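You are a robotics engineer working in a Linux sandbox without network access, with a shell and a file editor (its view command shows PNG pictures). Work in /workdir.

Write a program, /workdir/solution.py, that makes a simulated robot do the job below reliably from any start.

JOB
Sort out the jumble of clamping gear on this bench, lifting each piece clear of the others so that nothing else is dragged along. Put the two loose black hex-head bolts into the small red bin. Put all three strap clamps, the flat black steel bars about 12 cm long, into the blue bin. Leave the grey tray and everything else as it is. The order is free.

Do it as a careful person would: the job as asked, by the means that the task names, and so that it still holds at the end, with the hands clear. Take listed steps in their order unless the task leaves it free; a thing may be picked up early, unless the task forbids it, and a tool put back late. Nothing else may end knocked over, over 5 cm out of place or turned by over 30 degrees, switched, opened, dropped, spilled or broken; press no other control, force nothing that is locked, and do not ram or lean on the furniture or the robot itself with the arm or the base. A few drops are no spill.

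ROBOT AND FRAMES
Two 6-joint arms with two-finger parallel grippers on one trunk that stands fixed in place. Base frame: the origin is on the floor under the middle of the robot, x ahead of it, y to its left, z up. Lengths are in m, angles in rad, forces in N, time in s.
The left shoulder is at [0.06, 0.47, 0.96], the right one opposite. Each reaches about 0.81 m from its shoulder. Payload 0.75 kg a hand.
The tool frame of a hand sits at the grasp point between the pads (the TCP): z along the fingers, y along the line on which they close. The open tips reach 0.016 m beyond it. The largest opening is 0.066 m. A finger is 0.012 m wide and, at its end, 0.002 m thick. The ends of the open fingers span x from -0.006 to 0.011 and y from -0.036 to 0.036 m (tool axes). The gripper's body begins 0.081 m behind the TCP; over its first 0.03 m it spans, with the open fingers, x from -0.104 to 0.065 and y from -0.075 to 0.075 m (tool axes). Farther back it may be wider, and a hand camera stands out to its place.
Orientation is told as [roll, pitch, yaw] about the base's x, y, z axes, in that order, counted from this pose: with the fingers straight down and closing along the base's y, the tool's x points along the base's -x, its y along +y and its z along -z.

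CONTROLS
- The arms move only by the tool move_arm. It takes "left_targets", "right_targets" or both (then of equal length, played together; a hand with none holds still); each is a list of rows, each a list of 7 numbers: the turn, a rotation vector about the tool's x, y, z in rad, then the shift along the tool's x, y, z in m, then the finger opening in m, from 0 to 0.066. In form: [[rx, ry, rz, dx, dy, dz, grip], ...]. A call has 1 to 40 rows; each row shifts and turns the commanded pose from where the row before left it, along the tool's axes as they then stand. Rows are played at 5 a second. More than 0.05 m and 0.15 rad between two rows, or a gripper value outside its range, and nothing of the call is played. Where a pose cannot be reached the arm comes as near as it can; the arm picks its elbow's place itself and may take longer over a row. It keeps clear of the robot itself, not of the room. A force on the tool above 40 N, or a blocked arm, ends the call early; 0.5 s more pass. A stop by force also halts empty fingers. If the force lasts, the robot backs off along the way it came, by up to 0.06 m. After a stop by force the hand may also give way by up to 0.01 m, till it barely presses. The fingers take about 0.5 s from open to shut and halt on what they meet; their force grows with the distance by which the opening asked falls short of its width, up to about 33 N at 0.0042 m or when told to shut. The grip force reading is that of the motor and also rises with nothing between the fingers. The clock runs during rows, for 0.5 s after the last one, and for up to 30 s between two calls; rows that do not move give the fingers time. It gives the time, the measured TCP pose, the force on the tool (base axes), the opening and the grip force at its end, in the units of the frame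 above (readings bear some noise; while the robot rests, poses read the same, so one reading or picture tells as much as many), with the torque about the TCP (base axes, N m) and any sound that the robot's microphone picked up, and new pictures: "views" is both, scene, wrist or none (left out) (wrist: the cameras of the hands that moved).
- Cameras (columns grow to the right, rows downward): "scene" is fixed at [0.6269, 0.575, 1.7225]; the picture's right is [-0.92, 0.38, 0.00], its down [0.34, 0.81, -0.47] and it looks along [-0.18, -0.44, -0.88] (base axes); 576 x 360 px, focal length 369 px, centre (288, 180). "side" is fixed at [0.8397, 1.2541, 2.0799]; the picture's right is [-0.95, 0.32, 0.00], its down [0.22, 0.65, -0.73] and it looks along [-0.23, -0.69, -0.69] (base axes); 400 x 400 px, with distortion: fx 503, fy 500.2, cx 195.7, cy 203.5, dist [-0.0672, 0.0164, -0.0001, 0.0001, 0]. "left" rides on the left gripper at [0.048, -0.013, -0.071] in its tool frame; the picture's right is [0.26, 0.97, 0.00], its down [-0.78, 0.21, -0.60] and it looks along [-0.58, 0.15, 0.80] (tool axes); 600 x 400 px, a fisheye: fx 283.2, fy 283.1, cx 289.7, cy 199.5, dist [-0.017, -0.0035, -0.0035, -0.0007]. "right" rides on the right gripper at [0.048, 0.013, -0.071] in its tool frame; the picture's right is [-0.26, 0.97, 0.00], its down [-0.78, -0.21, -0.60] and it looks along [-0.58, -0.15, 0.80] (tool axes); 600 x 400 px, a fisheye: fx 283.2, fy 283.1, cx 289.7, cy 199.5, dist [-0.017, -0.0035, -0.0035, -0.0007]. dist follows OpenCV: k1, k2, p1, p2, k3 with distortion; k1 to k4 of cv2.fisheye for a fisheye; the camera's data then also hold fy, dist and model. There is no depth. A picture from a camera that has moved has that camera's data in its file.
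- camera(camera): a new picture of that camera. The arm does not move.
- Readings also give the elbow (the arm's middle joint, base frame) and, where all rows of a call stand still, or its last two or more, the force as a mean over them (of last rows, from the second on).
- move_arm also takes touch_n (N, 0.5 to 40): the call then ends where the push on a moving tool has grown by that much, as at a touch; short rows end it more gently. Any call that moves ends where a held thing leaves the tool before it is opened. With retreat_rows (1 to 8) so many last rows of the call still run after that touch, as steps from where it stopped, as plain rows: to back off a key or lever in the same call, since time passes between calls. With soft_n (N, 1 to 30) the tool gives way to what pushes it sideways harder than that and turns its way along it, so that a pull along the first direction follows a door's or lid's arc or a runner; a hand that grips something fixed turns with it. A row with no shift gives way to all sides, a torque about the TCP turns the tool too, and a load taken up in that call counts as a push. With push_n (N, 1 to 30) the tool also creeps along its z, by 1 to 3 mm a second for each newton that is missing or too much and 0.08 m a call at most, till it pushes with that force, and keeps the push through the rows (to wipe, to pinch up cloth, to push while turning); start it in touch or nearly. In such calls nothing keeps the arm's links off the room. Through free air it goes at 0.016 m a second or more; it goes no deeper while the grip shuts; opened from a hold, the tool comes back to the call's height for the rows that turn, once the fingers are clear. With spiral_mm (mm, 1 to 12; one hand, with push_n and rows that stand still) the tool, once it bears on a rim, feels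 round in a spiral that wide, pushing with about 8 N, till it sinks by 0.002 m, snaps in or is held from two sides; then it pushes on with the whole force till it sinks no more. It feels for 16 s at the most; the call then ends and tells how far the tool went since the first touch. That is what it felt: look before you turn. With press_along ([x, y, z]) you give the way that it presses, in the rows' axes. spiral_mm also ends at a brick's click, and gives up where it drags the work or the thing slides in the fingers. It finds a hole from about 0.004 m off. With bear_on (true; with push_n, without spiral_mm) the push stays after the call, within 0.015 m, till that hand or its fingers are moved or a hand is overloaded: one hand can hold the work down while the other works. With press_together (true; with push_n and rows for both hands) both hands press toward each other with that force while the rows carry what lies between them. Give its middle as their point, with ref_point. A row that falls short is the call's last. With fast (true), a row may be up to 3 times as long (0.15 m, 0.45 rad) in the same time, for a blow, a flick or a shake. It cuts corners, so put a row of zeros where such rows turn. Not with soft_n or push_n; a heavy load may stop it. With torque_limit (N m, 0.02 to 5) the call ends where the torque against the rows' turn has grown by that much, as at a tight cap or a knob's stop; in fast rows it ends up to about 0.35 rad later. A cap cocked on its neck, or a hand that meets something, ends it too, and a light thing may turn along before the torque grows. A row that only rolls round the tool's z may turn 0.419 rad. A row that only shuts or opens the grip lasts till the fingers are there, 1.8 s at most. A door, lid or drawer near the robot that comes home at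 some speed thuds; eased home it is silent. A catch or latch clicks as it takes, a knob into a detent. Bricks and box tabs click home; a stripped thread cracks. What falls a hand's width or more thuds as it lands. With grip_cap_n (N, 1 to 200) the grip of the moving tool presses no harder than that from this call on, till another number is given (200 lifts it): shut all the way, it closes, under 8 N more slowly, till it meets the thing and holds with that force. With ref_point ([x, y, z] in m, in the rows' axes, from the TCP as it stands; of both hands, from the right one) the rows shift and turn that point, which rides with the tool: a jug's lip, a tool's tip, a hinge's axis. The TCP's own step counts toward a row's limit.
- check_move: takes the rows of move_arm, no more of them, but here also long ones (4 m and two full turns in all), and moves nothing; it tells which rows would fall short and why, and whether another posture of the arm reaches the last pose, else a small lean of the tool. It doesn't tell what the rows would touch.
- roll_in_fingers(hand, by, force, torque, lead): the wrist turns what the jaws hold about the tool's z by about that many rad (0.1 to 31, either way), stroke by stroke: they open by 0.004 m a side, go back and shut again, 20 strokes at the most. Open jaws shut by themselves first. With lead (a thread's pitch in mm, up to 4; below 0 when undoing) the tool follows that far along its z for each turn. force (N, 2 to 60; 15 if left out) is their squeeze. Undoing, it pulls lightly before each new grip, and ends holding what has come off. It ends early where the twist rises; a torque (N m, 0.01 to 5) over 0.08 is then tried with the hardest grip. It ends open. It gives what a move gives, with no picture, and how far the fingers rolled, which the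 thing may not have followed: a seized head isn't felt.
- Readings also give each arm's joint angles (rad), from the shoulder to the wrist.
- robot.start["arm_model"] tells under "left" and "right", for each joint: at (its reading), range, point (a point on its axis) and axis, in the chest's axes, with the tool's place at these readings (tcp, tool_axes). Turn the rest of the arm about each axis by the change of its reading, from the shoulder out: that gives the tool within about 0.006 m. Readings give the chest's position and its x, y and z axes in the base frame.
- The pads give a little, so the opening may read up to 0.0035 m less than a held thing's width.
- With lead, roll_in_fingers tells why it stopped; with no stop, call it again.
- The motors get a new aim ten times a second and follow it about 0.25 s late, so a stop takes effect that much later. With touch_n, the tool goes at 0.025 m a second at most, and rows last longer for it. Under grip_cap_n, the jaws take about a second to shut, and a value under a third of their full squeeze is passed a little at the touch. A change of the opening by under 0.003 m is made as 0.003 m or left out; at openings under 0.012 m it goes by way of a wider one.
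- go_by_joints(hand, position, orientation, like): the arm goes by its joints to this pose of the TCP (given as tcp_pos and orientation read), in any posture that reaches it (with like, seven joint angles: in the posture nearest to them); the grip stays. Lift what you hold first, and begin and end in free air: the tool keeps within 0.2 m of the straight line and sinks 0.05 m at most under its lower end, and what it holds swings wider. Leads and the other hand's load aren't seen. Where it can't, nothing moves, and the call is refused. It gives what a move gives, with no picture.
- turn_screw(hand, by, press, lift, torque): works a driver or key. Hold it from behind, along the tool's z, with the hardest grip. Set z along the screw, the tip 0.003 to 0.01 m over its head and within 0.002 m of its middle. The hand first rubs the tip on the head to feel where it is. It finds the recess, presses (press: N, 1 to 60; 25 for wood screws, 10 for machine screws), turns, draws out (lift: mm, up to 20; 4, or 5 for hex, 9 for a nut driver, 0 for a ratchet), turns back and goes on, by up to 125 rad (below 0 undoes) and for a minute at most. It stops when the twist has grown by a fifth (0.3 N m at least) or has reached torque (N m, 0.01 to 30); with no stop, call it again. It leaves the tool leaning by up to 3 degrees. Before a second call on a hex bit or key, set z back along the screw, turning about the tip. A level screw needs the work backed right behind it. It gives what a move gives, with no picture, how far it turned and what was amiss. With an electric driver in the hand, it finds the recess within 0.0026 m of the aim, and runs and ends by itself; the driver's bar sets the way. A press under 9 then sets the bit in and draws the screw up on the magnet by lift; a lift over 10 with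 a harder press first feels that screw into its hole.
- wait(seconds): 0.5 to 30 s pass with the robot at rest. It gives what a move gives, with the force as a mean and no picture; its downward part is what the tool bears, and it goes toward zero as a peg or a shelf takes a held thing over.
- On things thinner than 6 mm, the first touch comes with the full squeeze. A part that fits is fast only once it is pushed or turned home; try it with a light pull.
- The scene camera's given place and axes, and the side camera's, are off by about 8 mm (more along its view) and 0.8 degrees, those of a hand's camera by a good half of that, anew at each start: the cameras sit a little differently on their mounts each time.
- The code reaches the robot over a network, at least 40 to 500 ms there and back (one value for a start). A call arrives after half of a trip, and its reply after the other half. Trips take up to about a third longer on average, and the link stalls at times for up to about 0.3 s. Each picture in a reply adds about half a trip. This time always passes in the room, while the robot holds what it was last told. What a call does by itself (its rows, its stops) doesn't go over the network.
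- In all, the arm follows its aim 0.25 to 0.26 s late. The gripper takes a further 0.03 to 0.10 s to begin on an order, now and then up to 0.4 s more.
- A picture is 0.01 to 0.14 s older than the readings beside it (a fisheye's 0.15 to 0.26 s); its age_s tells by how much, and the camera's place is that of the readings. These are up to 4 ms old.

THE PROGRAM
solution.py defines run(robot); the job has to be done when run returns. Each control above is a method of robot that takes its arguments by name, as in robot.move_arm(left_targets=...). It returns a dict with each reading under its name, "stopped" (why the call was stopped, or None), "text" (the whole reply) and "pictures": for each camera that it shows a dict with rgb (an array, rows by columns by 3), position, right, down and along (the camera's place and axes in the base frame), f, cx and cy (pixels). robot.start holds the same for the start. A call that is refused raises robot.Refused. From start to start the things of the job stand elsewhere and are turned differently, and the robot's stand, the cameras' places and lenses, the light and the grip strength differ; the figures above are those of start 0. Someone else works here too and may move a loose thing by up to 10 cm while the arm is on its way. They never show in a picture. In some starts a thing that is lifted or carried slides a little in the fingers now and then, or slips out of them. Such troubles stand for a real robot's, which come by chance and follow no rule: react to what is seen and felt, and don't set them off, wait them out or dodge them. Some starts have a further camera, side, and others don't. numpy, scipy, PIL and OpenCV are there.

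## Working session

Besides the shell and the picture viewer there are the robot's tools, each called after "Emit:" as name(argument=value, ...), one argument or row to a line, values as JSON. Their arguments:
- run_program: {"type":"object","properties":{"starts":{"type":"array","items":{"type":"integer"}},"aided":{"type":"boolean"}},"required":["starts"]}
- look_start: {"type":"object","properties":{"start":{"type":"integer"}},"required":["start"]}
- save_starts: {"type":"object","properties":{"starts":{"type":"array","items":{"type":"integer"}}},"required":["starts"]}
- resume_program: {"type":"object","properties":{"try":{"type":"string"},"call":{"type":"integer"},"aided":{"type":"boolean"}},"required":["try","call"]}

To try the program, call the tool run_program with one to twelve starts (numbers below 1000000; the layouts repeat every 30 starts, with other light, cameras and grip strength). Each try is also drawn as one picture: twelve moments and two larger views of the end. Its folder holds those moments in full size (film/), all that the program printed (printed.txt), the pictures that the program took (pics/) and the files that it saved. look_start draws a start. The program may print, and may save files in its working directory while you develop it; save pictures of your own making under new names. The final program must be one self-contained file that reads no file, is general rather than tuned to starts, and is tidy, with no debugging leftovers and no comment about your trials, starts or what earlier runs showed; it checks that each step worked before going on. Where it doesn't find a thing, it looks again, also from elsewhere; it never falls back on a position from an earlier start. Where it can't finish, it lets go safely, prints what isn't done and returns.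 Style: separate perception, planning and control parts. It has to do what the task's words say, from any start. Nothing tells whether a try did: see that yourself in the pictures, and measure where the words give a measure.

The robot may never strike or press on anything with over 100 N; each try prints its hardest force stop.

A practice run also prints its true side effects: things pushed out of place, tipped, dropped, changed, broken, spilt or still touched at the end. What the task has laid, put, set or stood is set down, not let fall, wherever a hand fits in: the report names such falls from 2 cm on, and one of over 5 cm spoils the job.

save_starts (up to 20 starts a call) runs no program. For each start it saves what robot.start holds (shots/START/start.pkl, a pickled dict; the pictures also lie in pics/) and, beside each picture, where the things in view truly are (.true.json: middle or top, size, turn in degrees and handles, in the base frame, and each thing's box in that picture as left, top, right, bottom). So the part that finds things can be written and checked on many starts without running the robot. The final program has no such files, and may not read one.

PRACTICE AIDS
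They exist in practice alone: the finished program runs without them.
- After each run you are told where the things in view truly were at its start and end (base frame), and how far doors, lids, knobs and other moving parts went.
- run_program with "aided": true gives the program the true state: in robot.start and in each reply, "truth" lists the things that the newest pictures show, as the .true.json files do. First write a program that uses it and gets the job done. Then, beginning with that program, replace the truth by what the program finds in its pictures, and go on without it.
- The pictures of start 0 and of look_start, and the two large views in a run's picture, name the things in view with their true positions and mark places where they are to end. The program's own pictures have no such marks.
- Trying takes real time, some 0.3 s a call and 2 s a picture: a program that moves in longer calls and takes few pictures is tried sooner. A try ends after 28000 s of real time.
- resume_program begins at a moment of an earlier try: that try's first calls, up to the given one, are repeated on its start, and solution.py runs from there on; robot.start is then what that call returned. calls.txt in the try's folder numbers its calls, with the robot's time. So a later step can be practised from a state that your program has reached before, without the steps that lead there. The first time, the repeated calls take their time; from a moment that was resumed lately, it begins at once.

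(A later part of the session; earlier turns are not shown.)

Emit:
run_program(
  starts=[159,125,114,115,116,117],
  aided=true,
)

```text
start 159: the program ran to its end; ended at 363 s after 136 calls; force stops 0; side effects: none; picture: runs/026_start159/film.png
truly, at the start (base frame, m): long hex bolt middle [0.425, -0.035, 0.791], turned -120.0 degrees; reject bin middle [0.406, -0.198, 0.806], turned -116.0 degrees; long hex bolt middle [0.488, -0.03, 0.791], turned -70.0 degrees; strap clamp middle [0.474, 0.147, 0.799], turned 180.0 degrees; parts bin middle [0.617, 0.336, 0.812], turned -129.0 degrees; strap clamp middle [0.425, 0.074, 0.799], turned -90.0 degrees; strap clamp middle [0.488, 0.074, 0.799], turned -90.0 degrees; empty tap holder middle [0.445, 0.44, 0.813], turned 180.0 degrees; first bench front tapping arm housing middle [0.707, 0.195, 1.095], turned to 0.0 degrees (shut -110.0, open 110.0); report tray middle [0.455, 0.04, 0.793], turned -90.0 degrees; first bench front tapping arm gas spring rod middle [0.504, 0.034, 1.283], turned to -0.0 degrees (shut -80.0, open 80.0); first bench front tapping arm lower bar middle [0.343, 0.05, 1.335], turned to -0.0 degrees (shut 9.0, open -56.0); first bench front tapping arm gas spring middle [0.413, 0.079, 1.385], slid to -0.0 (shut -0.12, open 0.12); first bench front tapping arm power switch middle [0.783, 0.33, 1.19], turned to 0.0 degrees (shut 0.0, open 90.0); first bench front tapping arm elbow middle [0.559, -0.055, 1.24], turned to -0.0 degrees (shut -64.0, open 236.0); shop rag middle [0.667, 0.049, 0.787], its own corners [[0.715, 0.082, 0.777], [0.635, 0.039, 0.777], [0.57, 0.01, 0.777], [0.742, 0.0, 0.777]], 49% lying open
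truly, at the end (base frame, m): long hex bolt middle [0.433, -0.207, 0.792], turned -119.0 degrees; reject bin middle [0.406, -0.198, 0.806], turned -116.0 degrees; long hex bolt middle [0.388, -0.187, 0.792], turned 45.0 degrees; strap clamp middle [0.642, 0.326, 0.799], turned -120.0 degrees; parts bin middle [0.617, 0.336, 0.812], turned -129.0 degrees; strap clamp middle [0.568, 0.371, 0.799], turned -109.0 degrees; strap clamp middle [0.601, 0.348, 0.799], turned -109.0 degrees; empty tap holder middle [0.445, 0.44, 0.813], turned 180.0 degrees; setting block middle [0.675, -0.29, 0.802], turned -132.0 degrees; first bench rear tapping arm housing middle [0.67, -0.52, 1.095], turned to 0.0 degrees (shut -110.0, open 110.0); shop rag middle [0.667, -0.159, 0.789], its own corners [[0.706, -0.09, 0.787], [0.62, -0.142, 0.777], [0.695, -0.23, 0.777], [0.611, -0.147, 0.777]], 40% lying open; first bench front tapping arm housing middle [0.707, 0.195, 1.095], turned to 0.0 degrees (shut -110.0, open 110.0); first bench rear tapping arm power switch middle [0.768, -0.399, 1.19], turned to 0.0 degrees (shut 0.0, open 90.0); report tray middle [0.456, 0.042, 0.793], turned -90.0 degrees; first bench front tapping arm power switch middle [0.783, 0.33, 1.19], turned to 0.0 degrees (shut 0.0, open 90.0); first bench rear tapping arm gas spring rod middle [0.427, -0.657, 1.285], turned to -0.0 degrees (shut -80.0, open 80.0)
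truly, parts that move: first bench front tapping arm housing turns from -110 (shut) to 110 (open) degrees: 0 at the start, 0 to 0 on the way, 0 at the end; first bench front tapping arm gas spring rod turns from -80 (shut) to 80 (open) degrees: -0 at the start, -0 to -0 on the way, -0 at the end; first bench front tapping arm lower bar turns from 9 (shut) to -56 (open) degrees: -0 at the start, -0 to -0 on the way, -0 at the end; first bench front tapping arm gas spring slides from -120 (shut) to 120 (open) mm: -0 at the start, -0 to -0 on the way, -0 at the end; first bench front tapping arm power switch turns from 0 (shut) to 90 (open) degrees: 0 at the start, 0 to 0 on the way, 0 at the end; first bench front tapping arm elbow turns from -64 (shut) to 236 (open) degrees: -0 at the start, -0 to -0 on the way, -0 at the end; first bench left drawer slides from 0 (shut) to 380 (open) mm: 0 at the start, 0 to 0 on the way, 0 at the end; first bench rear tapping arm lower bar turns from 6 (shut) to -60 (open) degrees: -0 at the start, -0 to -0 on the way, -0 at the end
Setback: the strap clamp slipped out

start 125: the program ran to its end; ended at 490 s after 145 calls; force stops 0; side effects: none; picture: runs/026_start125/film.png
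truly, at the start (base frame, m): long hex bolt middle [0.275, -0.035, 0.791], turned -120.0 degrees; reject bin middle [0.348, -0.196, 0.806], turned 114.0 degrees; long hex bolt middle [0.338, -0.03, 0.791], turned -70.0 degrees; strap clamp middle [0.324, 0.147, 0.799], turned 180.0 degrees; parts bin middle [0.598, 0.275, 0.812], turned -86.0 degrees; strap clamp middle [0.275, 0.074, 0.799], turned -90.0 degrees; strap clamp middle [0.338, 0.074, 0.799], turned -90.0 degrees; first bench front tapping arm housing middle [0.557, 0.195, 1.095], turned to 0.0 degrees (shut -110.0, open 110.0); first bench rear tapping arm housing middle [0.52, -0.52, 1.095], turned to 0.0 degrees (shut -110.0, open 110.0); first bench front tapping arm gas spring rod middle [0.354, 0.034, 1.283], turned to -0.0 degrees (shut -80.0, open 80.0); first bench rear tapping arm gas spring rod middle [0.279, -0.655, 1.285], turned to -0.0 degrees (shut -80.0, open 80.0); empty tap holder middle [0.295, 0.44, 0.813], turned 180.0 degrees; first bench front tapping arm power switch middle [0.633, 0.33, 1.19], turned to 0.0 degrees (shut 0.0, open 90.0); first bench rear tapping arm elbow middle [0.332, -0.743, 1.24], turned to -0.0 degrees (shut -73.0, open 227.0); report tray middle [0.305, 0.04, 0.793], turned -90.0 degrees; first bench front tapping arm elbow middle [0.409, -0.055, 1.24], turned to -0.0 degrees (shut -64.0, open 236.0)
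truly, at the end (base frame, m): long hex bolt middle [0.374, -0.183, 0.792], turned -67.0 degrees; reject bin middle [0.35, -0.195, 0.806], turned 115.0 degrees; long hex bolt middle [0.33, -0.212, 0.792], turned -76.0 degrees; strap clamp middle [0.545, 0.265, 0.799], turned 114.0 degrees; parts bin middle [0.594, 0.274, 0.812], turned -85.0 degrees; strap clamp middle [0.62, 0.273, 0.799], turned -63.0 degrees; strap clamp middle [0.571, 0.267, 0.799], turned -62.0 degrees; setting block middle [0.525, -0.29, 0.802], turned -132.0 degrees; shop rag middle [0.517, -0.159, 0.789], its own corners [[0.556, -0.09, 0.787], [0.47, -0.142, 0.777], [0.545, -0.23, 0.777], [0.461, -0.147, 0.777]], 40% lying open; empty tap holder middle [0.295, 0.44, 0.813], turned 180.0 degrees; first bench rear tapping arm housing middle [0.52, -0.52, 1.095], turned to 0.0 degrees (shut -110.0, open 110.0); adjustable wrench middle [0.637, -0.127, 0.784], turned -140.0 degrees; first bench rear tapping arm power switch middle [0.618, -0.399, 1.19], turned to 0.0 degrees (shut 0.0, open 90.0); first bench front tapping arm power switch middle [0.633, 0.33, 1.19], turned to 0.0 degrees (shut 0.0, open 90.0); first bench front tapping arm elbow middle [0.409, -0.055, 1.24], turned to -0.0 degrees (shut -64.0, open 236.0); shop rag middle [0.517, 0.049, 0.787], its own corners [[0.565, 0.082, 0.777], [0.485, 0.039, 0.777], [0.42, 0.01, 0.777], [0.592, 0.0, 0.777]], 49% lying open
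truly, parts that move: first bench front tapping arm housing turns from -110 (shut) to 110 (open) degrees: 0 at the start, 0 to 0 on the way, 0 at the end; first bench rear tapping arm housing turns from -110 (shut) to 110 (open) degrees: 0 at the start, 0 to 0 on the way, 0 at the end; first bench front tapping arm gas spring rod turns from -80 (shut) to 80 (open) degrees: -0 at the start, -0 to -0 on the way, -0 at the end; first bench rear tapping arm gas spring rod turns from -80 (shut) to 80 (open) degrees: -0 at the start, -0 to -0 on the way, -0 at the end; first bench front tapping arm power switch turns from 0 (shut) to 90 (open) degrees: 0 at the start, 0 to 0 on the way, 0 at the end; first bench rear tapping arm elbow turns from -73 (shut) to 227 (open) degrees: -0 at the start, -0 to -0 on the way, -0 at the end; first bench front tapping arm elbow turns from -64 (shut) to 236 (open) degrees: -0 at the start, -0 to -0 on the way, -0 at the end; first bench rear tapping arm power switch turns from 0 (shut) to 90 (open) degrees: 0 at the start, 0 to 0 on the way, 0 at the end

start 114: the program ran to its end; ended at 360 s after 143 calls; force stops 0; side effects: none; picture: runs/026_start114/film.png
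truly, at the start (base frame, m): long hex bolt middle [0.375, -0.085, 0.791], turned -120.0 degrees; reject bin middle [0.417, -0.23, 0.806], turned 176.0 degrees; long hex bolt middle [0.438, -0.08, 0.791], turned -70.0 degrees; strap clamp middle [0.424, 0.097, 0.799], turned 180.0 degrees; parts bin middle [0.6, 0.316, 0.812], turned 44.0 degrees; strap clamp middle [0.375, 0.024, 0.799], turned -90.0 degrees; strap clamp middle [0.438, 0.024, 0.799], turned -90.0 degrees; first bench front tapping arm lower bar middle [0.293, 0.0, 1.335], turned to -0.0 degrees (shut 9.0, open -56.0); first bench front tapping arm gas spring rod middle [0.454, -0.016, 1.283], turned to -0.0 degrees (shut -80.0, open 80.0); first bench front tapping arm elbow middle [0.509, -0.105, 1.24], turned to -0.0 degrees (shut -64.0, open 236.0); empty tap holder middle [0.395, 0.39, 0.813], turned 180.0 degrees; first bench front tapping arm housing middle [0.657, 0.145, 1.095], turned to 0.0 degrees (shut -110.0, open 110.0); first bench front tapping arm gas spring middle [0.363, 0.029, 1.385], slid to -0.0 (shut -0.12, open 0.12); report tray middle [0.405, -0.01, 0.793], turned -90.0 degrees; first bench front tapping arm upper bar middle [0.297, -0.001, 1.431], turned to -0.0 degrees (shut -61.0, open 14.0); empty tap holder middle [-0.01, 0.149, 1.273], turned 180.0 degrees
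truly, at the end (base frame, m): long hex bolt middle [0.414, -0.248, 0.792], turned -174.0 degrees; reject bin middle [0.417, -0.23, 0.806], turned 176.0 degrees; long hex bolt middle [0.42, -0.21, 0.792], turned -4.0 degrees; strap clamp middle [0.647, 0.275, 0.799], turned -145.0 degrees; parts bin middle [0.599, 0.317, 0.812], turned 45.0 degrees; strap clamp middle [0.559, 0.358, 0.799], turned -124.0 degrees; strap clamp middle [0.591, 0.33, 0.799], turned -116.0 degrees; empty tap holder middle [0.395, 0.39, 0.813], turned 180.0 degrees; setting block middle [0.625, -0.34, 0.802], turned -132.0 degrees; first bench rear tapping arm housing middle [0.62, -0.57, 1.095], turned to 0.0 degrees (shut -110.0, open 110.0); shop rag middle [0.617, -0.209, 0.789], its own corners [[0.656, -0.14, 0.787], [0.57, -0.193, 0.777], [0.645, -0.281, 0.777], [0.561, -0.198, 0.777]], 40% lying open; first bench front tapping arm housing middle [0.657, 0.145, 1.095], turned to 0.0 degrees (shut -110.0, open 110.0); first bench rear tapping arm power switch middle [0.717, -0.45, 1.19], turned to 0.0 degrees (shut 0.0, open 90.0); adjustable wrench middle [0.737, -0.177, 0.784], turned -140.0 degrees; first bench right drawer middle [0.45, -0.216, 0.602], slid to 0.0 (shut 0.0, open 0.38); first bench front tapping arm power switch middle [0.733, 0.28, 1.19], turned to 0.0 degrees (shut 0.0, open 90.0)
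truly, parts that move: first bench front tapping arm lower bar turns from 9 (shut) to -56 (open) degrees: -0 at the start, -0 to -0 on the way, -0 at the end; first bench front tapping arm gas spring rod turns from -80 (shut) to 80 (open) degrees: -0 at the start, -0 to -0 on the way, -0 at the end; first bench front tapping arm elbow turns from -64 (shut) to 236 (open) degrees: -0 at the start, -0 to -0 on the way, -0 at the end; first bench front tapping arm housing turns from -110 (shut) to 110 (open) degrees: 0 at the start, 0 to 0 on the way, 0 at the end; first bench front tapping arm gas spring slides from -120 (shut) to 120 (open) mm: -0 at the start, -0 to -0 on the way, -0 at the end; first bench front tapping arm upper bar turns from -61 (shut) to 14 (open) degrees: -0 at the start, -0 to -0 on the way, -0 at the end; first bench rear tapping arm housing turns from -110 (shut) to 110 (open) degrees: 0 at the start, 0 to 0 on the way, 0 at the end; first bench rear tapping arm power switch turns from 0 (shut) to 90 (open) degrees: 0 at the start, 0 to 0 on the way, 0 at the end
Setback: the strap clamp slipped out

start 115: the program ran to its end; ended at 362 s after 142 calls; force stops 0; side effects: none; picture: runs/026_start115/film.png
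truly, at the start (base frame, m): long hex bolt middle [0.425, -0.135, 0.791], turned -120.0 degrees; reject bin middle [0.426, -0.398, 0.806], turned 101.0 degrees; long hex bolt middle [0.488, -0.13, 0.791], turned -70.0 degrees; strap clamp middle [0.474, 0.047, 0.799], turned 180.0 degrees; parts bin middle [0.622, 0.265, 0.812], turned 6.0 degrees; strap clamp middle [0.425, -0.026, 0.799], turned -90.0 degrees; strap clamp middle [0.488, -0.026, 0.799], turned -90.0 degrees; first bench front tapping arm lower bar middle [0.343, -0.05, 1.335], turned to -0.0 degrees (shut 9.0, open -56.0); empty tap holder middle [0.04, 0.099, 1.273], turned -180.0 degrees; first bench front tapping arm gas spring rod middle [0.504, -0.066, 1.283], turned to -0.0 degrees (shut -80.0, open 80.0); first bench front tapping arm elbow middle [0.559, -0.155, 1.24], turned to -0.0 degrees (shut -64.0, open 236.0); first bench front tapping arm chuck middle [0.04, 0.099, 1.31], turned to -0.0 degrees (shut 0.0, open 360.0); first bench front tapping arm gas spring middle [0.413, -0.021, 1.385], slid to -0.0 (shut -0.12, open 0.12); first bench front tapping arm upper bar middle [0.347, -0.051, 1.431], turned to -0.0 degrees (shut -61.0, open 14.0); report tray middle [0.455, -0.06, 0.793], turned -90.0 degrees; empty tap holder middle [0.445, 0.34, 0.813], turned 180.0 degrees
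truly, at the end (base frame, m): long hex bolt middle [0.406, -0.399, 0.792], turned -77.0 degrees; reject bin middle [0.426, -0.398, 0.806], turned 101.0 degrees; long hex bolt middle [0.447, -0.391, 0.792], turned -86.0 degrees; strap clamp middle [0.585, 0.287, 0.799], turned -75.0 degrees; parts bin middle [0.621, 0.265, 0.812], turned 6.0 degrees; strap clamp middle [0.656, 0.295, 0.799], turned -74.0 degrees; strap clamp middle [0.621, 0.262, 0.799], turned -83.0 degrees; empty tap holder middle [0.445, 0.34, 0.813], turned 180.0 degrees; setting block middle [0.675, -0.39, 0.802], turned -132.0 degrees; shop rag middle [0.667, -0.259, 0.789], its own corners [[0.706, -0.19, 0.787], [0.62, -0.242, 0.777], [0.695, -0.33, 0.777], [0.611, -0.247, 0.777]], 40% lying open; first bench rear tapping arm housing middle [0.67, -0.62, 1.095], turned to 0.0 degrees (shut -110.0, open 110.0); report tray middle [0.456, -0.06, 0.793], turned -90.0 degrees; adjustable wrench middle [0.787, -0.227, 0.784], turned -140.0 degrees; first bench rear tapping arm power switch middle [0.768, -0.499, 1.19], turned to 0.0 degrees (shut 0.0, open 90.0); first bench front tapping arm elbow middle [0.559, -0.155, 1.24], turned to -0.0 degrees (shut -64.0, open 236.0); first bench front tapping arm housing middle [0.707, 0.095, 1.095], turned to 0.0 degrees (shut -110.0, open 110.0)
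truly, parts that move: first bench front tapping arm lower bar turns from 9 (shut) to -56 (open) degrees: -0 at the start, -0 to -0 on the way, -0 at the end; first bench front tapping arm gas spring rod turns from -80 (shut) to 80 (open) degrees: -0 at the start, -0 to -0 on the way, -0 at the end; first bench front tapping arm elbow turns from -64 (shut) to 236 (open) degrees: -0 at the start, -0 to -0 on the way, -0 at the end; first bench front tapping arm chuck turns from 0 (shut) to 360 (open) degrees: -0 at the start, -0 to -0 on the way, -0 at the end; first bench front tapping arm gas spring slides from -120 (shut) to 120 (open) mm: -0 at the start, -0 to -0 on the way, -0 at the end; first bench front tapping arm upper bar turns from -61 (shut) to 14 (open) degrees: -0 at the start, -0 to -0 on the way, -0 at the end; first bench rear tapping arm housing turns from -110 (shut) to 110 (open) degrees: 0 at the start, 0 to 0 on the way, 0 at the end; first bench front tapping arm housing turns from -110 (shut) to 110 (open) degrees: 0 at the start, 0 to 0 on the way, 0 at the end
Setback: the fingers did not get down beside the strap clamp

start 116: the program ran to its end; ended at 360 s after 146 calls; force stops 0; side effects: none; picture: runs/026_start116/film.png
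truly, at the start (base frame, m): long hex bolt middle [0.375, -0.085, 0.791], turned -120.0 degrees; reject bin middle [0.45, -0.287, 0.806], turned -156.0 degrees; long hex bolt middle [0.438, -0.08, 0.791], turned -70.0 degrees; strap clamp middle [0.424, 0.097, 0.799], turned 180.0 degrees; parts bin middle [0.57, 0.326, 0.812], turned 147.0 degrees; strap clamp middle [0.375, 0.024, 0.799], turned -90.0 degrees; strap clamp middle [0.438, 0.024, 0.799], turned -90.0 degrees; report tray middle [0.405, -0.01, 0.793], turned -90.0 degrees; first bench front tapping arm lower bar middle [0.293, 0.0, 1.335], turned to -0.0 degrees (shut 9.0, open -56.0); first bench front tapping arm gas spring rod middle [0.454, -0.016, 1.283], turned to -0.0 degrees (shut -80.0, open 80.0); first bench front tapping arm elbow middle [0.509, -0.105, 1.24], turned to -0.0 degrees (shut -64.0, open 236.0); first bench front tapping arm gas spring middle [0.363, 0.029, 1.385], slid to -0.0 (shut -0.12, open 0.12); first bench front tapping arm housing middle [0.657, 0.145, 1.095], turned to 0.0 degrees (shut -110.0, open 110.0); empty tap holder middle [-0.01, 0.149, 1.273], turned 180.0 degrees; empty tap holder middle [0.395, 0.39, 0.813], turned 180.0 degrees; first bench front tapping arm upper bar middle [0.297, -0.001, 1.431], turned to -0.0 degrees (shut -61.0, open 14.0)
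truly, at the end (base frame, m): long hex bolt middle [0.443, -0.265, 0.792], turned -136.0 degrees; reject bin middle [0.45, -0.287, 0.806], turned -156.0 degrees; long hex bolt middle [0.458, -0.305, 0.792], turned -156.0 degrees; strap clamp middle [0.587, 0.277, 0.799], turned -133.0 degrees; parts bin middle [0.571, 0.325, 0.812], turned 147.0 degrees; strap clamp middle [0.52, 0.317, 0.799], turned -123.0 degrees; strap clamp middle [0.584, 0.344, 0.799], turned -122.0 degrees; empty tap holder middle [0.395, 0.39, 0.813], turned 180.0 degrees; setting block middle [0.625, -0.34, 0.802], turned -132.0 degrees; shop rag middle [0.617, -0.209, 0.789], its own corners [[0.656, -0.14, 0.787], [0.57, -0.193, 0.777], [0.645, -0.281, 0.777], [0.561, -0.198, 0.777]], 40% lying open; first bench rear tapping arm housing middle [0.62, -0.57, 1.095], turned to 0.0 degrees (shut -110.0, open 110.0); adjustable wrench middle [0.737, -0.177, 0.784], turned -140.0 degrees; first bench right drawer middle [0.45, -0.216, 0.602], slid to 0.0 (shut 0.0, open 0.38); first bench front tapping arm housing middle [0.657, 0.145, 1.095], turned to 0.0 degrees (shut -110.0, open 110.0); report tray middle [0.406, -0.01, 0.793], turned -90.0 degrees; first bench rear tapping arm power switch middle [0.717, -0.45, 1.19], turned to 0.0 degrees (shut 0.0, open 90.0)
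truly, parts that move: first bench front tapping arm lower bar turns from 9 (shut) to -56 (open) degrees: -0 at the start, -0 to -0 on the way, -0 at the end; first bench front tapping arm gas spring rod turns from -80 (shut) to 80 (open) degrees: -0 at the start, -0 to -0 on the way, -0 at the end; first bench front tapping arm elbow turns from -64 (shut) to 236 (open) degrees: -0 at the start, -0 to -0 on the way, -0 at the end; first bench front tapping arm gas spring slides from -120 (shut) to 120 (open) mm: -0 at the start, -0 to -0 on the way, -0 at the end; first bench front tapping arm housing turns from -110 (shut) to 110 (open) degrees: 0 at the start, 0 to 0 on the way, 0 at the end; first bench front tapping arm upper bar turns from -61 (shut) to 14 (open) degrees: -0 at the start, -0 to -0 on the way, -0 at the end; first bench rear tapping arm housing turns from -110 (shut) to 110 (open) degrees: 0 at the start, 0 to 0 on the way, 0 at the end; first bench rear tapping arm power switch turns from 0 (shut) to 90 (open) degrees: 0 at the start, 0 to 0 on the way, 0 at the end
Setback: the strap clamp slipped out

start 117: the program ran to its end; ended at 483 s after 184 calls; force stops 0; side effects: none; picture: runs/026_start117/film.png
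truly, at the start (base frame, m): long hex bolt middle [0.375, -0.085, 0.791], turned -120.0 degrees; reject bin middle [0.439, -0.386, 0.806], turned 93.0 degrees; long hex bolt middle [0.438, -0.08, 0.791], turned -70.0 degrees; strap clamp middle [0.424, 0.097, 0.799], turned 180.0 degrees; parts bin middle [0.451, 0.233, 0.812], turned 81.0 degrees; strap clamp middle [0.375, 0.024, 0.799], turned -90.0 degrees; strap clamp middle [0.438, 0.024, 0.799], turned -90.0 degrees; first bench front tapping arm lower bar middle [0.293, 0.0, 1.335], turned to -0.0 degrees (shut 9.0, open -56.0); first bench front tapping arm gas spring rod middle [0.454, -0.016, 1.283], turned to -0.0 degrees (shut -80.0, open 80.0); first bench front tapping arm elbow middle [0.509, -0.105, 1.24], turned to -0.0 degrees (shut -64.0, open 236.0); report tray middle [0.405, -0.01, 0.793], turned -90.0 degrees; first bench front tapping arm gas spring middle [0.363, 0.029, 1.385], slid to -0.0 (shut -0.12, open 0.12); empty tap holder middle [-0.01, 0.149, 1.273], turned -180.0 degrees; first bench front tapping arm upper bar middle [0.297, -0.001, 1.431], turned to -0.0 degrees (shut -61.0, open 14.0); first bench front tapping arm chuck middle [-0.01, 0.149, 1.31], turned to -0.0 degrees (shut 0.0, open 360.0); first bench front tapping arm housing middle [0.657, 0.145, 1.095], turned to 0.0 degrees (shut -110.0, open 110.0)
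truly, at the end (base frame, m): long hex bolt middle [0.417, -0.391, 0.791], turned 93.0 degrees; reject bin middle [0.438, -0.386, 0.806], turned 94.0 degrees; long hex bolt middle [0.458, -0.384, 0.792], turned -96.0 degrees; strap clamp middle [0.39, 0.245, 0.799], turned -79.0 degrees; parts bin middle [0.451, 0.233, 0.812], turned 81.0 degrees; strap clamp middle [0.492, 0.262, 0.799], turned 161.0 degrees; strap clamp middle [0.482, 0.226, 0.799], turned 161.0 degrees; empty tap holder middle [0.395, 0.39, 0.813], turned 180.0 degrees; setting block middle [0.625, -0.34, 0.802], turned -132.0 degrees; shop rag middle [0.617, -0.209, 0.789], its own corners [[0.656, -0.14, 0.787], [0.57, -0.192, 0.777], [0.645, -0.28, 0.777], [0.561, -0.197, 0.777]], 40% lying open; first bench rear tapping arm housing middle [0.62, -0.57, 1.095], turned to 0.0 degrees (shut -110.0, open 110.0); report tray middle [0.396, -0.038, 0.793], turned -90.0 degrees; first bench right drawer middle [0.45, -0.216, 0.602], slid to 0.0 (shut 0.0, open 0.38); adjustable wrench middle [0.737, -0.177, 0.784], turned -140.0 degrees; first bench front tapping arm housing middle [0.657, 0.145, 1.095], turned to 0.0 degrees (shut -110.0, open 110.0); first bench rear tapping arm power switch middle [0.718, -0.449, 1.19], turned to 0.0 degrees (shut 0.0, open 90.0)
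truly, parts that move: first bench front tapping arm lower bar turns from 9 (shut) to -56 (open) degrees: -0 at the start, -0 to -0 on the way, -0 at the end; first bench front tapping arm gas spring rod turns from -80 (shut) to 80 (open) degrees: -0 at the start, -0 to -0 on the way, -0 at the end; first bench front tapping arm elbow turns from -64 (shut) to 236 (open) degrees: -0 at the start, -0 to -0 on the way, -0 at the end; first bench front tapping arm gas spring slides from -120 (shut) to 120 (open) mm: -0 at the start, -0 to -0 on the way, -0 at the end; first bench front tapping arm upper bar turns from -61 (shut) to 14 (open) degrees: -0 at the start, -0 to -0 on the way, -0 at the end; first bench front tapping arm chuck turns from 0 (shut) to 360 (open) degrees: -0 at the start, -0 to -0 on the way, -0 at the end; first bench front tapping arm housing turns from -110 (shut) to 110 (open) degrees: 0 at the start, 0 to 0 on the way, 0 at the end; first bench rear tapping arm housing turns from -110 (shut) to 110 (open) degrees: 0 at the start, 0 to 0 on the way, 0 at the end
Setback: the bolt slipped out
Setback: the fingers did not get down beside the bolt
Setback: the fingers did not get down beside the bolt
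Setback: the fingers did not get down beside the bolt
Setback: the fingers did not get down beside the bolt
Setback: the bolt slipped out
```

```bash
cd /workdir && ls runs | tail -20 && wc -l src/*.py
```

```text
020_start91
020_start96
020_start97
020_start99
021_start106
021_start110
021_start111
021_start113
021_start129
021_start95
022_start9
023_start0
024_start9
025_start9
026_start114
026_start115
026_start116
026_start117
026_start125
026_start159
    18 src/00_head.py
   170 src/10_geometry.py
   157 src/20_models.py
   224 src/30_view.py
   180 src/35_search.py
   113 src/40_estimate.py
   263 src/50_scene.py
   153 src/60_arm.py
   216 src/64_route.py
   133 src/66_place.py
   145 src/68_grasp.py
   134 src/70_control.py
   173 src/80_worker.py
   196 src/90_job.py
  2275 total
```

```bash
cd /workdir && ls runs/026_start117 && grep -v '^    [lr] c\|cand' runs/026_start117/out.txt | cut -c1-220 | head -150
```

```text
calls.txt
film
film.png
log.pkl
out.txt
pics
printed.txt
solution.py
FIXTURES ['[ 487 -140  776] -120', '[403  -8 776] 89', '[449 234 776] 170', '[ 437 -383  776] 2'] 46s
FACE [404 -17 776]
  look 0 c3 [352  24 913] [  2  11  -2  42   8 -32] tray:0.89 blue:0.83 2.2s
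FACE [404 -17 776]
  look 1 c5 [425  30 920] [  0   8  -2  25  23 -42] tray:0.87 2.4s
PLACE s2 [436  23 796] 89
PLACE b4 [433 -72 790] -70
PLACE b3 [376 -78 790] -120
PLACE s1 [373  25 797] 89
PLACE s0 [420  98 797] 0
TAKE s2 [436  23 796] 90 cost 0.1 [44 21  0] lean [ 0.32 -0.  ]
  look 2 c8 [436  31 876] [  0   8  -2  29  25 -44] tray:0.87 blue:0.84 s0:0.60 s1:0.79 s2:0.65 b3:0.87 b4:0.81 2.0s
  look 3 c10 [434  27 848] [ -1   8  -2  27  27 -44] tray:0.89 s0:0.67 s1:0.81 s2:0.61 b3:0.88 1.6s
LOSE s2
DELIVER blue bin
  look 4 c14 [437  24 859] [  0   8  -2  28  27 -44] tray:0.84 s1:0.85 b3:0.89 2.0s
      carry 5.1 to [477 230 797] -18
  look 5 c16 [440  64 939] [  0   8  -1  30  28 -44] tray:0.79 2.2s
      carry 4.5 to [477 230 797] -18
  look 6 c18 [478 227 890] [ -1   5   2   8  32 -38] blue:0.84 s0:0.71 2.2s
      carry 1.8 to [478 229 805] -18
PLACE s2 [480 228 796] -18
  look 7 c30 [486 226 902] [  0   5   2  12  36 -42] blue:0.88 s0:0.70 s2:0.86 2.1s
TAKE s1 [373  24 797] 89 cost 0.1 [44 21  0] lean [ 0.32 -0.  ]
  look 8 c32 [373  35 874] [  0   9  -2  31  26 -44] tray:0.89 s0:0.74 s1:0.67 2.2s
  look 9 c34 [372  30 848] [  0   9  -2  30  24 -45] tray:0.84 s1:0.68 1.6s
LOSE s1
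DELIVER blue bin
  look 10 c38 [372  22 854] [  0   9  -2  31  23 -46] tray:0.87 1.8s
      carry 3.3 to [412 202 799] -8
  look 11 c40 [406  70 937] [  0   9   0  30  28 -45] tray:0.83 2.0s
      carry 3.7 to [482 268 797] -18
  look 12 c42 [490 260 895] [  0   4   2  13  38 -37] blue:0.84 s0:0.80 1.9s
      carry 2.2 to [485 266 805] -18
PLACE s1 [490 264 796] -18
  look 13 c54 [495 261 909] [  0   4   2  12  39 -39] blue:0.89 s1:0.83 s2:0.79 1.6s
TAKE s0 [421 101 796] 0 cost 3.8 [32  7 17] lean [0.43 0.  ]
  look 14 c56 [416 106 873] [  3  12  -2  41  25 -20] tray:0.85 s0:0.79 s2:0.78 2.1s
  look 15 c58 [413  99 848] [  4  12  -2  40  27 -18] tray:0.86 s0:0.77 s2:0.81 b4:0.87 1.7s
LOSE s0
PLACE s0 [423  79 796] 0
TAKE s0 [423  79 796] 0 cost 0.3 [41 21  0] lean [0.43 0.  ]
  look 16 c70 [417  79 879] [  4  12  -2  43  24 -18] tray:0.85 s0:0.84 s2:0.79 b4:0.89 2.1s
  look 17 c72 [417  79 848] [  4  12  -1  44  23 -16] tray:0.87 s0:0.85 s2:0.83 b4:0.90 1.8s
LOSE s0
DELIVER blue bin
  look 18 c76 [410  77 856] [  3  12  -1  41  25 -19] tray:0.86 s2:0.73 b4:0.90 1.9s
      carry 2.4 to [390 243 800] 100
  look 19 c78 [421  85 927] [  2  11  -1  38  32 -21] tray:0.83 blue:0.78 2.4s
      carry 2.3 to [390 243 801] 100
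  look 20 c80 [389 234 911] [  1   8   3  13  40 -29] blue:0.90 2.1s
      carry 1.0 to [390 243 799] 100
PLACE s0 [390 244 796] 100
  look 21 c90 [395 234 907] [  1   8   4  15  41 -25] tray:0.72 blue:0.91 s0:0.68 2.1s
TAKE b3 [376 -77 790] -121 cost 2.1 [27 14  0] lean [ 0.29 -0.2 ]
  look 22 c93 [375 -84 880] [  1  -1   3  39  48 -25] tray:0.87 b3:0.79 b4:0.75 1.9s
  look 23 c95 [371 -85 836] [  1   0   3  39  45 -29] tray:0.83 b3:0.82 b4:0.83 1.5s
LOSE b3
  STOP 98 the bolt slipped out [0.8  0.69 1.46 0.3  0.77 2.69] dq [  0 -98 -27 -46 118  60]
SETBACK the bolt slipped out
FACE [405 -16 776]
  look 24 c102 [331 -32 922] [  1  -3   0  13  66 -32] tray:0.93 1.8s
FACE [405 -16 776]
  look 25 c104 [ 339 -101  902] [  2  -4   0   9  49 -42] tapp:0.69 tray:0.89 b4:0.78 2.2s
PLACE b3 [ 407 -115  790] -168
TAKE b4 [434 -71 790] -70 cost 3.1 [27 14  0] lean [0.29 0.2 ]
  look 26 c106 [438 -76 882] [  2   0   2  29  58 -29] tray:0.82 b3:0.72 b4:0.78 1.8s
  look 27 c108 [437 -80 835] [  2  -1   2  31  56 -30] tray:0.76 b4:0.79 2.1s
LOSE b4
DELIVER red bin
  look 28 c112 [432 -78 842] [  2  -1   2  31  57 -31] tray:0.73 2.1s
      carry 4.0 to [ 459 -375  791] -87
  look 29 c114 [ 443 -251  908] [  1   0   2  55  55 -33]  1.7s
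      carry 1.9 to [ 461 -375  791] -97
  look 30 c116 [ 459 -381  879] [  2   3   1  56  39 -33] red :0.90 2.5s
      carry 0.8 to [ 460 -375  791] -97
PLACE b4 [ 463 -374  790] -97
  look 31 c125 [ 459 -383  883] [  1   3   1  59  32 -33] red :0.90 b4:0.68 1.8s
TAKE b3 [ 406 -115  790] -168 cost 7.3 [27 14  0] lean [-0.03 -0.2 ]
  look 32 c128 [ 396 -119  887] [ -2   0   2  39  44 -25] tray:0.85 b3:0.88 1.7s
  look 33 c130 [ 402 -115  839] [ -1   0   2  39  43 -29] tray:0.84 b3:0.89 1.7s
SETBACK the fingers did not get down beside the bolt
TAKE b3 [ 407 -114  790] -168 cost 6.5 [27 14  0] lean [ 0.19 -0.2 ]
  look 34 c134 [ 400 -115  878] [  0   1   0  32  39 -32] tray:0.85 b3:0.79 1.7s
  look 35 c136 [ 397 -116  838] [  1   2   0  30  40 -34] tray:0.84 b3:0.80 1.6s
SETBACK the fingers did not get down beside the bolt
TAKE b3 [ 406 -115  790] -167 cost 6.9 [23 14  0] lean [-0.03 -0.  ]
  look 36 c140 [ 398 -113  881] [  1   5   0  41  42 -29] tray:0.83 b3:0.88 1.6s
  look 37 c142 [ 399 -118  836] [  1   6   0  38  41 -31] b3:0.91 1.4s
SETBACK the fingers did not get down beside the bolt
TAKE b3 [ 405 -117  790] -168 cost 7.9 [27 14  0] lean [ 0.4 -0. ]
  look 38 c146 [ 396 -119  880] [  3   4   2   6  37 -41] tray:0.77 b3:0.80 1.9s
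  look 39 c148 [ 394 -118  833] [  5   3   2   6  35 -42] tray:0.74 b3:0.77 1.5s
SETBACK the fingers did not get down beside the bolt
TAKE b3 [ 403 -117  790] -168 cost 7.2 [25 14  0] lean [ 0.19 -0.  ]
  look 40 c152 [ 396 -115  881] [  5   5   5  25  39 -36] tray:0.76 b3:0.82 1.7s
  look 41 c154 [ 393 -119  833] [  6   4   4  27  38 -37] b3:0.82 1.5s
LOSE b3
  STOP 157 the bolt slipped out [ 0.89  0.69  1.44 -0.2   0.86 -2.39] dq [ 14 -83 -54  27 136 -27]
SETBACK the bolt slipped out
FACE [405 -22 776]
  look 42 c161 [336 -29 921] [  7  10  -1  21  63 -15] tray:0.91 1.6s
FACE [405 -22 776]
  look 43 c163 [ 414 -165  952] [  9  17   3  39  45 -16] tray:0.83 2.0s
PLACE b3 [388 -96 790] -165
TAKE b3 [387 -96 790] -165 cost 2.0 [27 14  0] lean [0.29 0.2 ]
  look 44 c165 [ 374 -100  877] [  6  12   1   0  46 -29] tray:0.89 b3:0.73 1.6s
  look 45 c167 [ 379 -100  836] [  6  11   1  -5  43 -29] b3:0.83 1.5s
LOSE b3
DELIVER red bin
  look 46 c171 [378 -98 845] [  6  11   2  -7  40 -29]  1.8s
      carry 2.4 to [ 416 -390  791] 92
  look 47 c173 [ 398 -269  915] [  2   4   8  -3  54 -46] red :0.87 2.3s
      carry 1.8 to [ 416 -390  791] 92
  look 48 c175 [ 414 -380  880] [ -1   4   5  14  59 -50] red :0.83 2.0s
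      carry 0.7 to [ 416 -390  791] 92
PLACE b3 [ 418 -387  790] 92
  look 49 c183 [ 415 -382  880] [ -2   3   3  19  52 -50] red :0.68 b3:0.57 b4:0.76 1.6s
END 954s real 117s cpu
```

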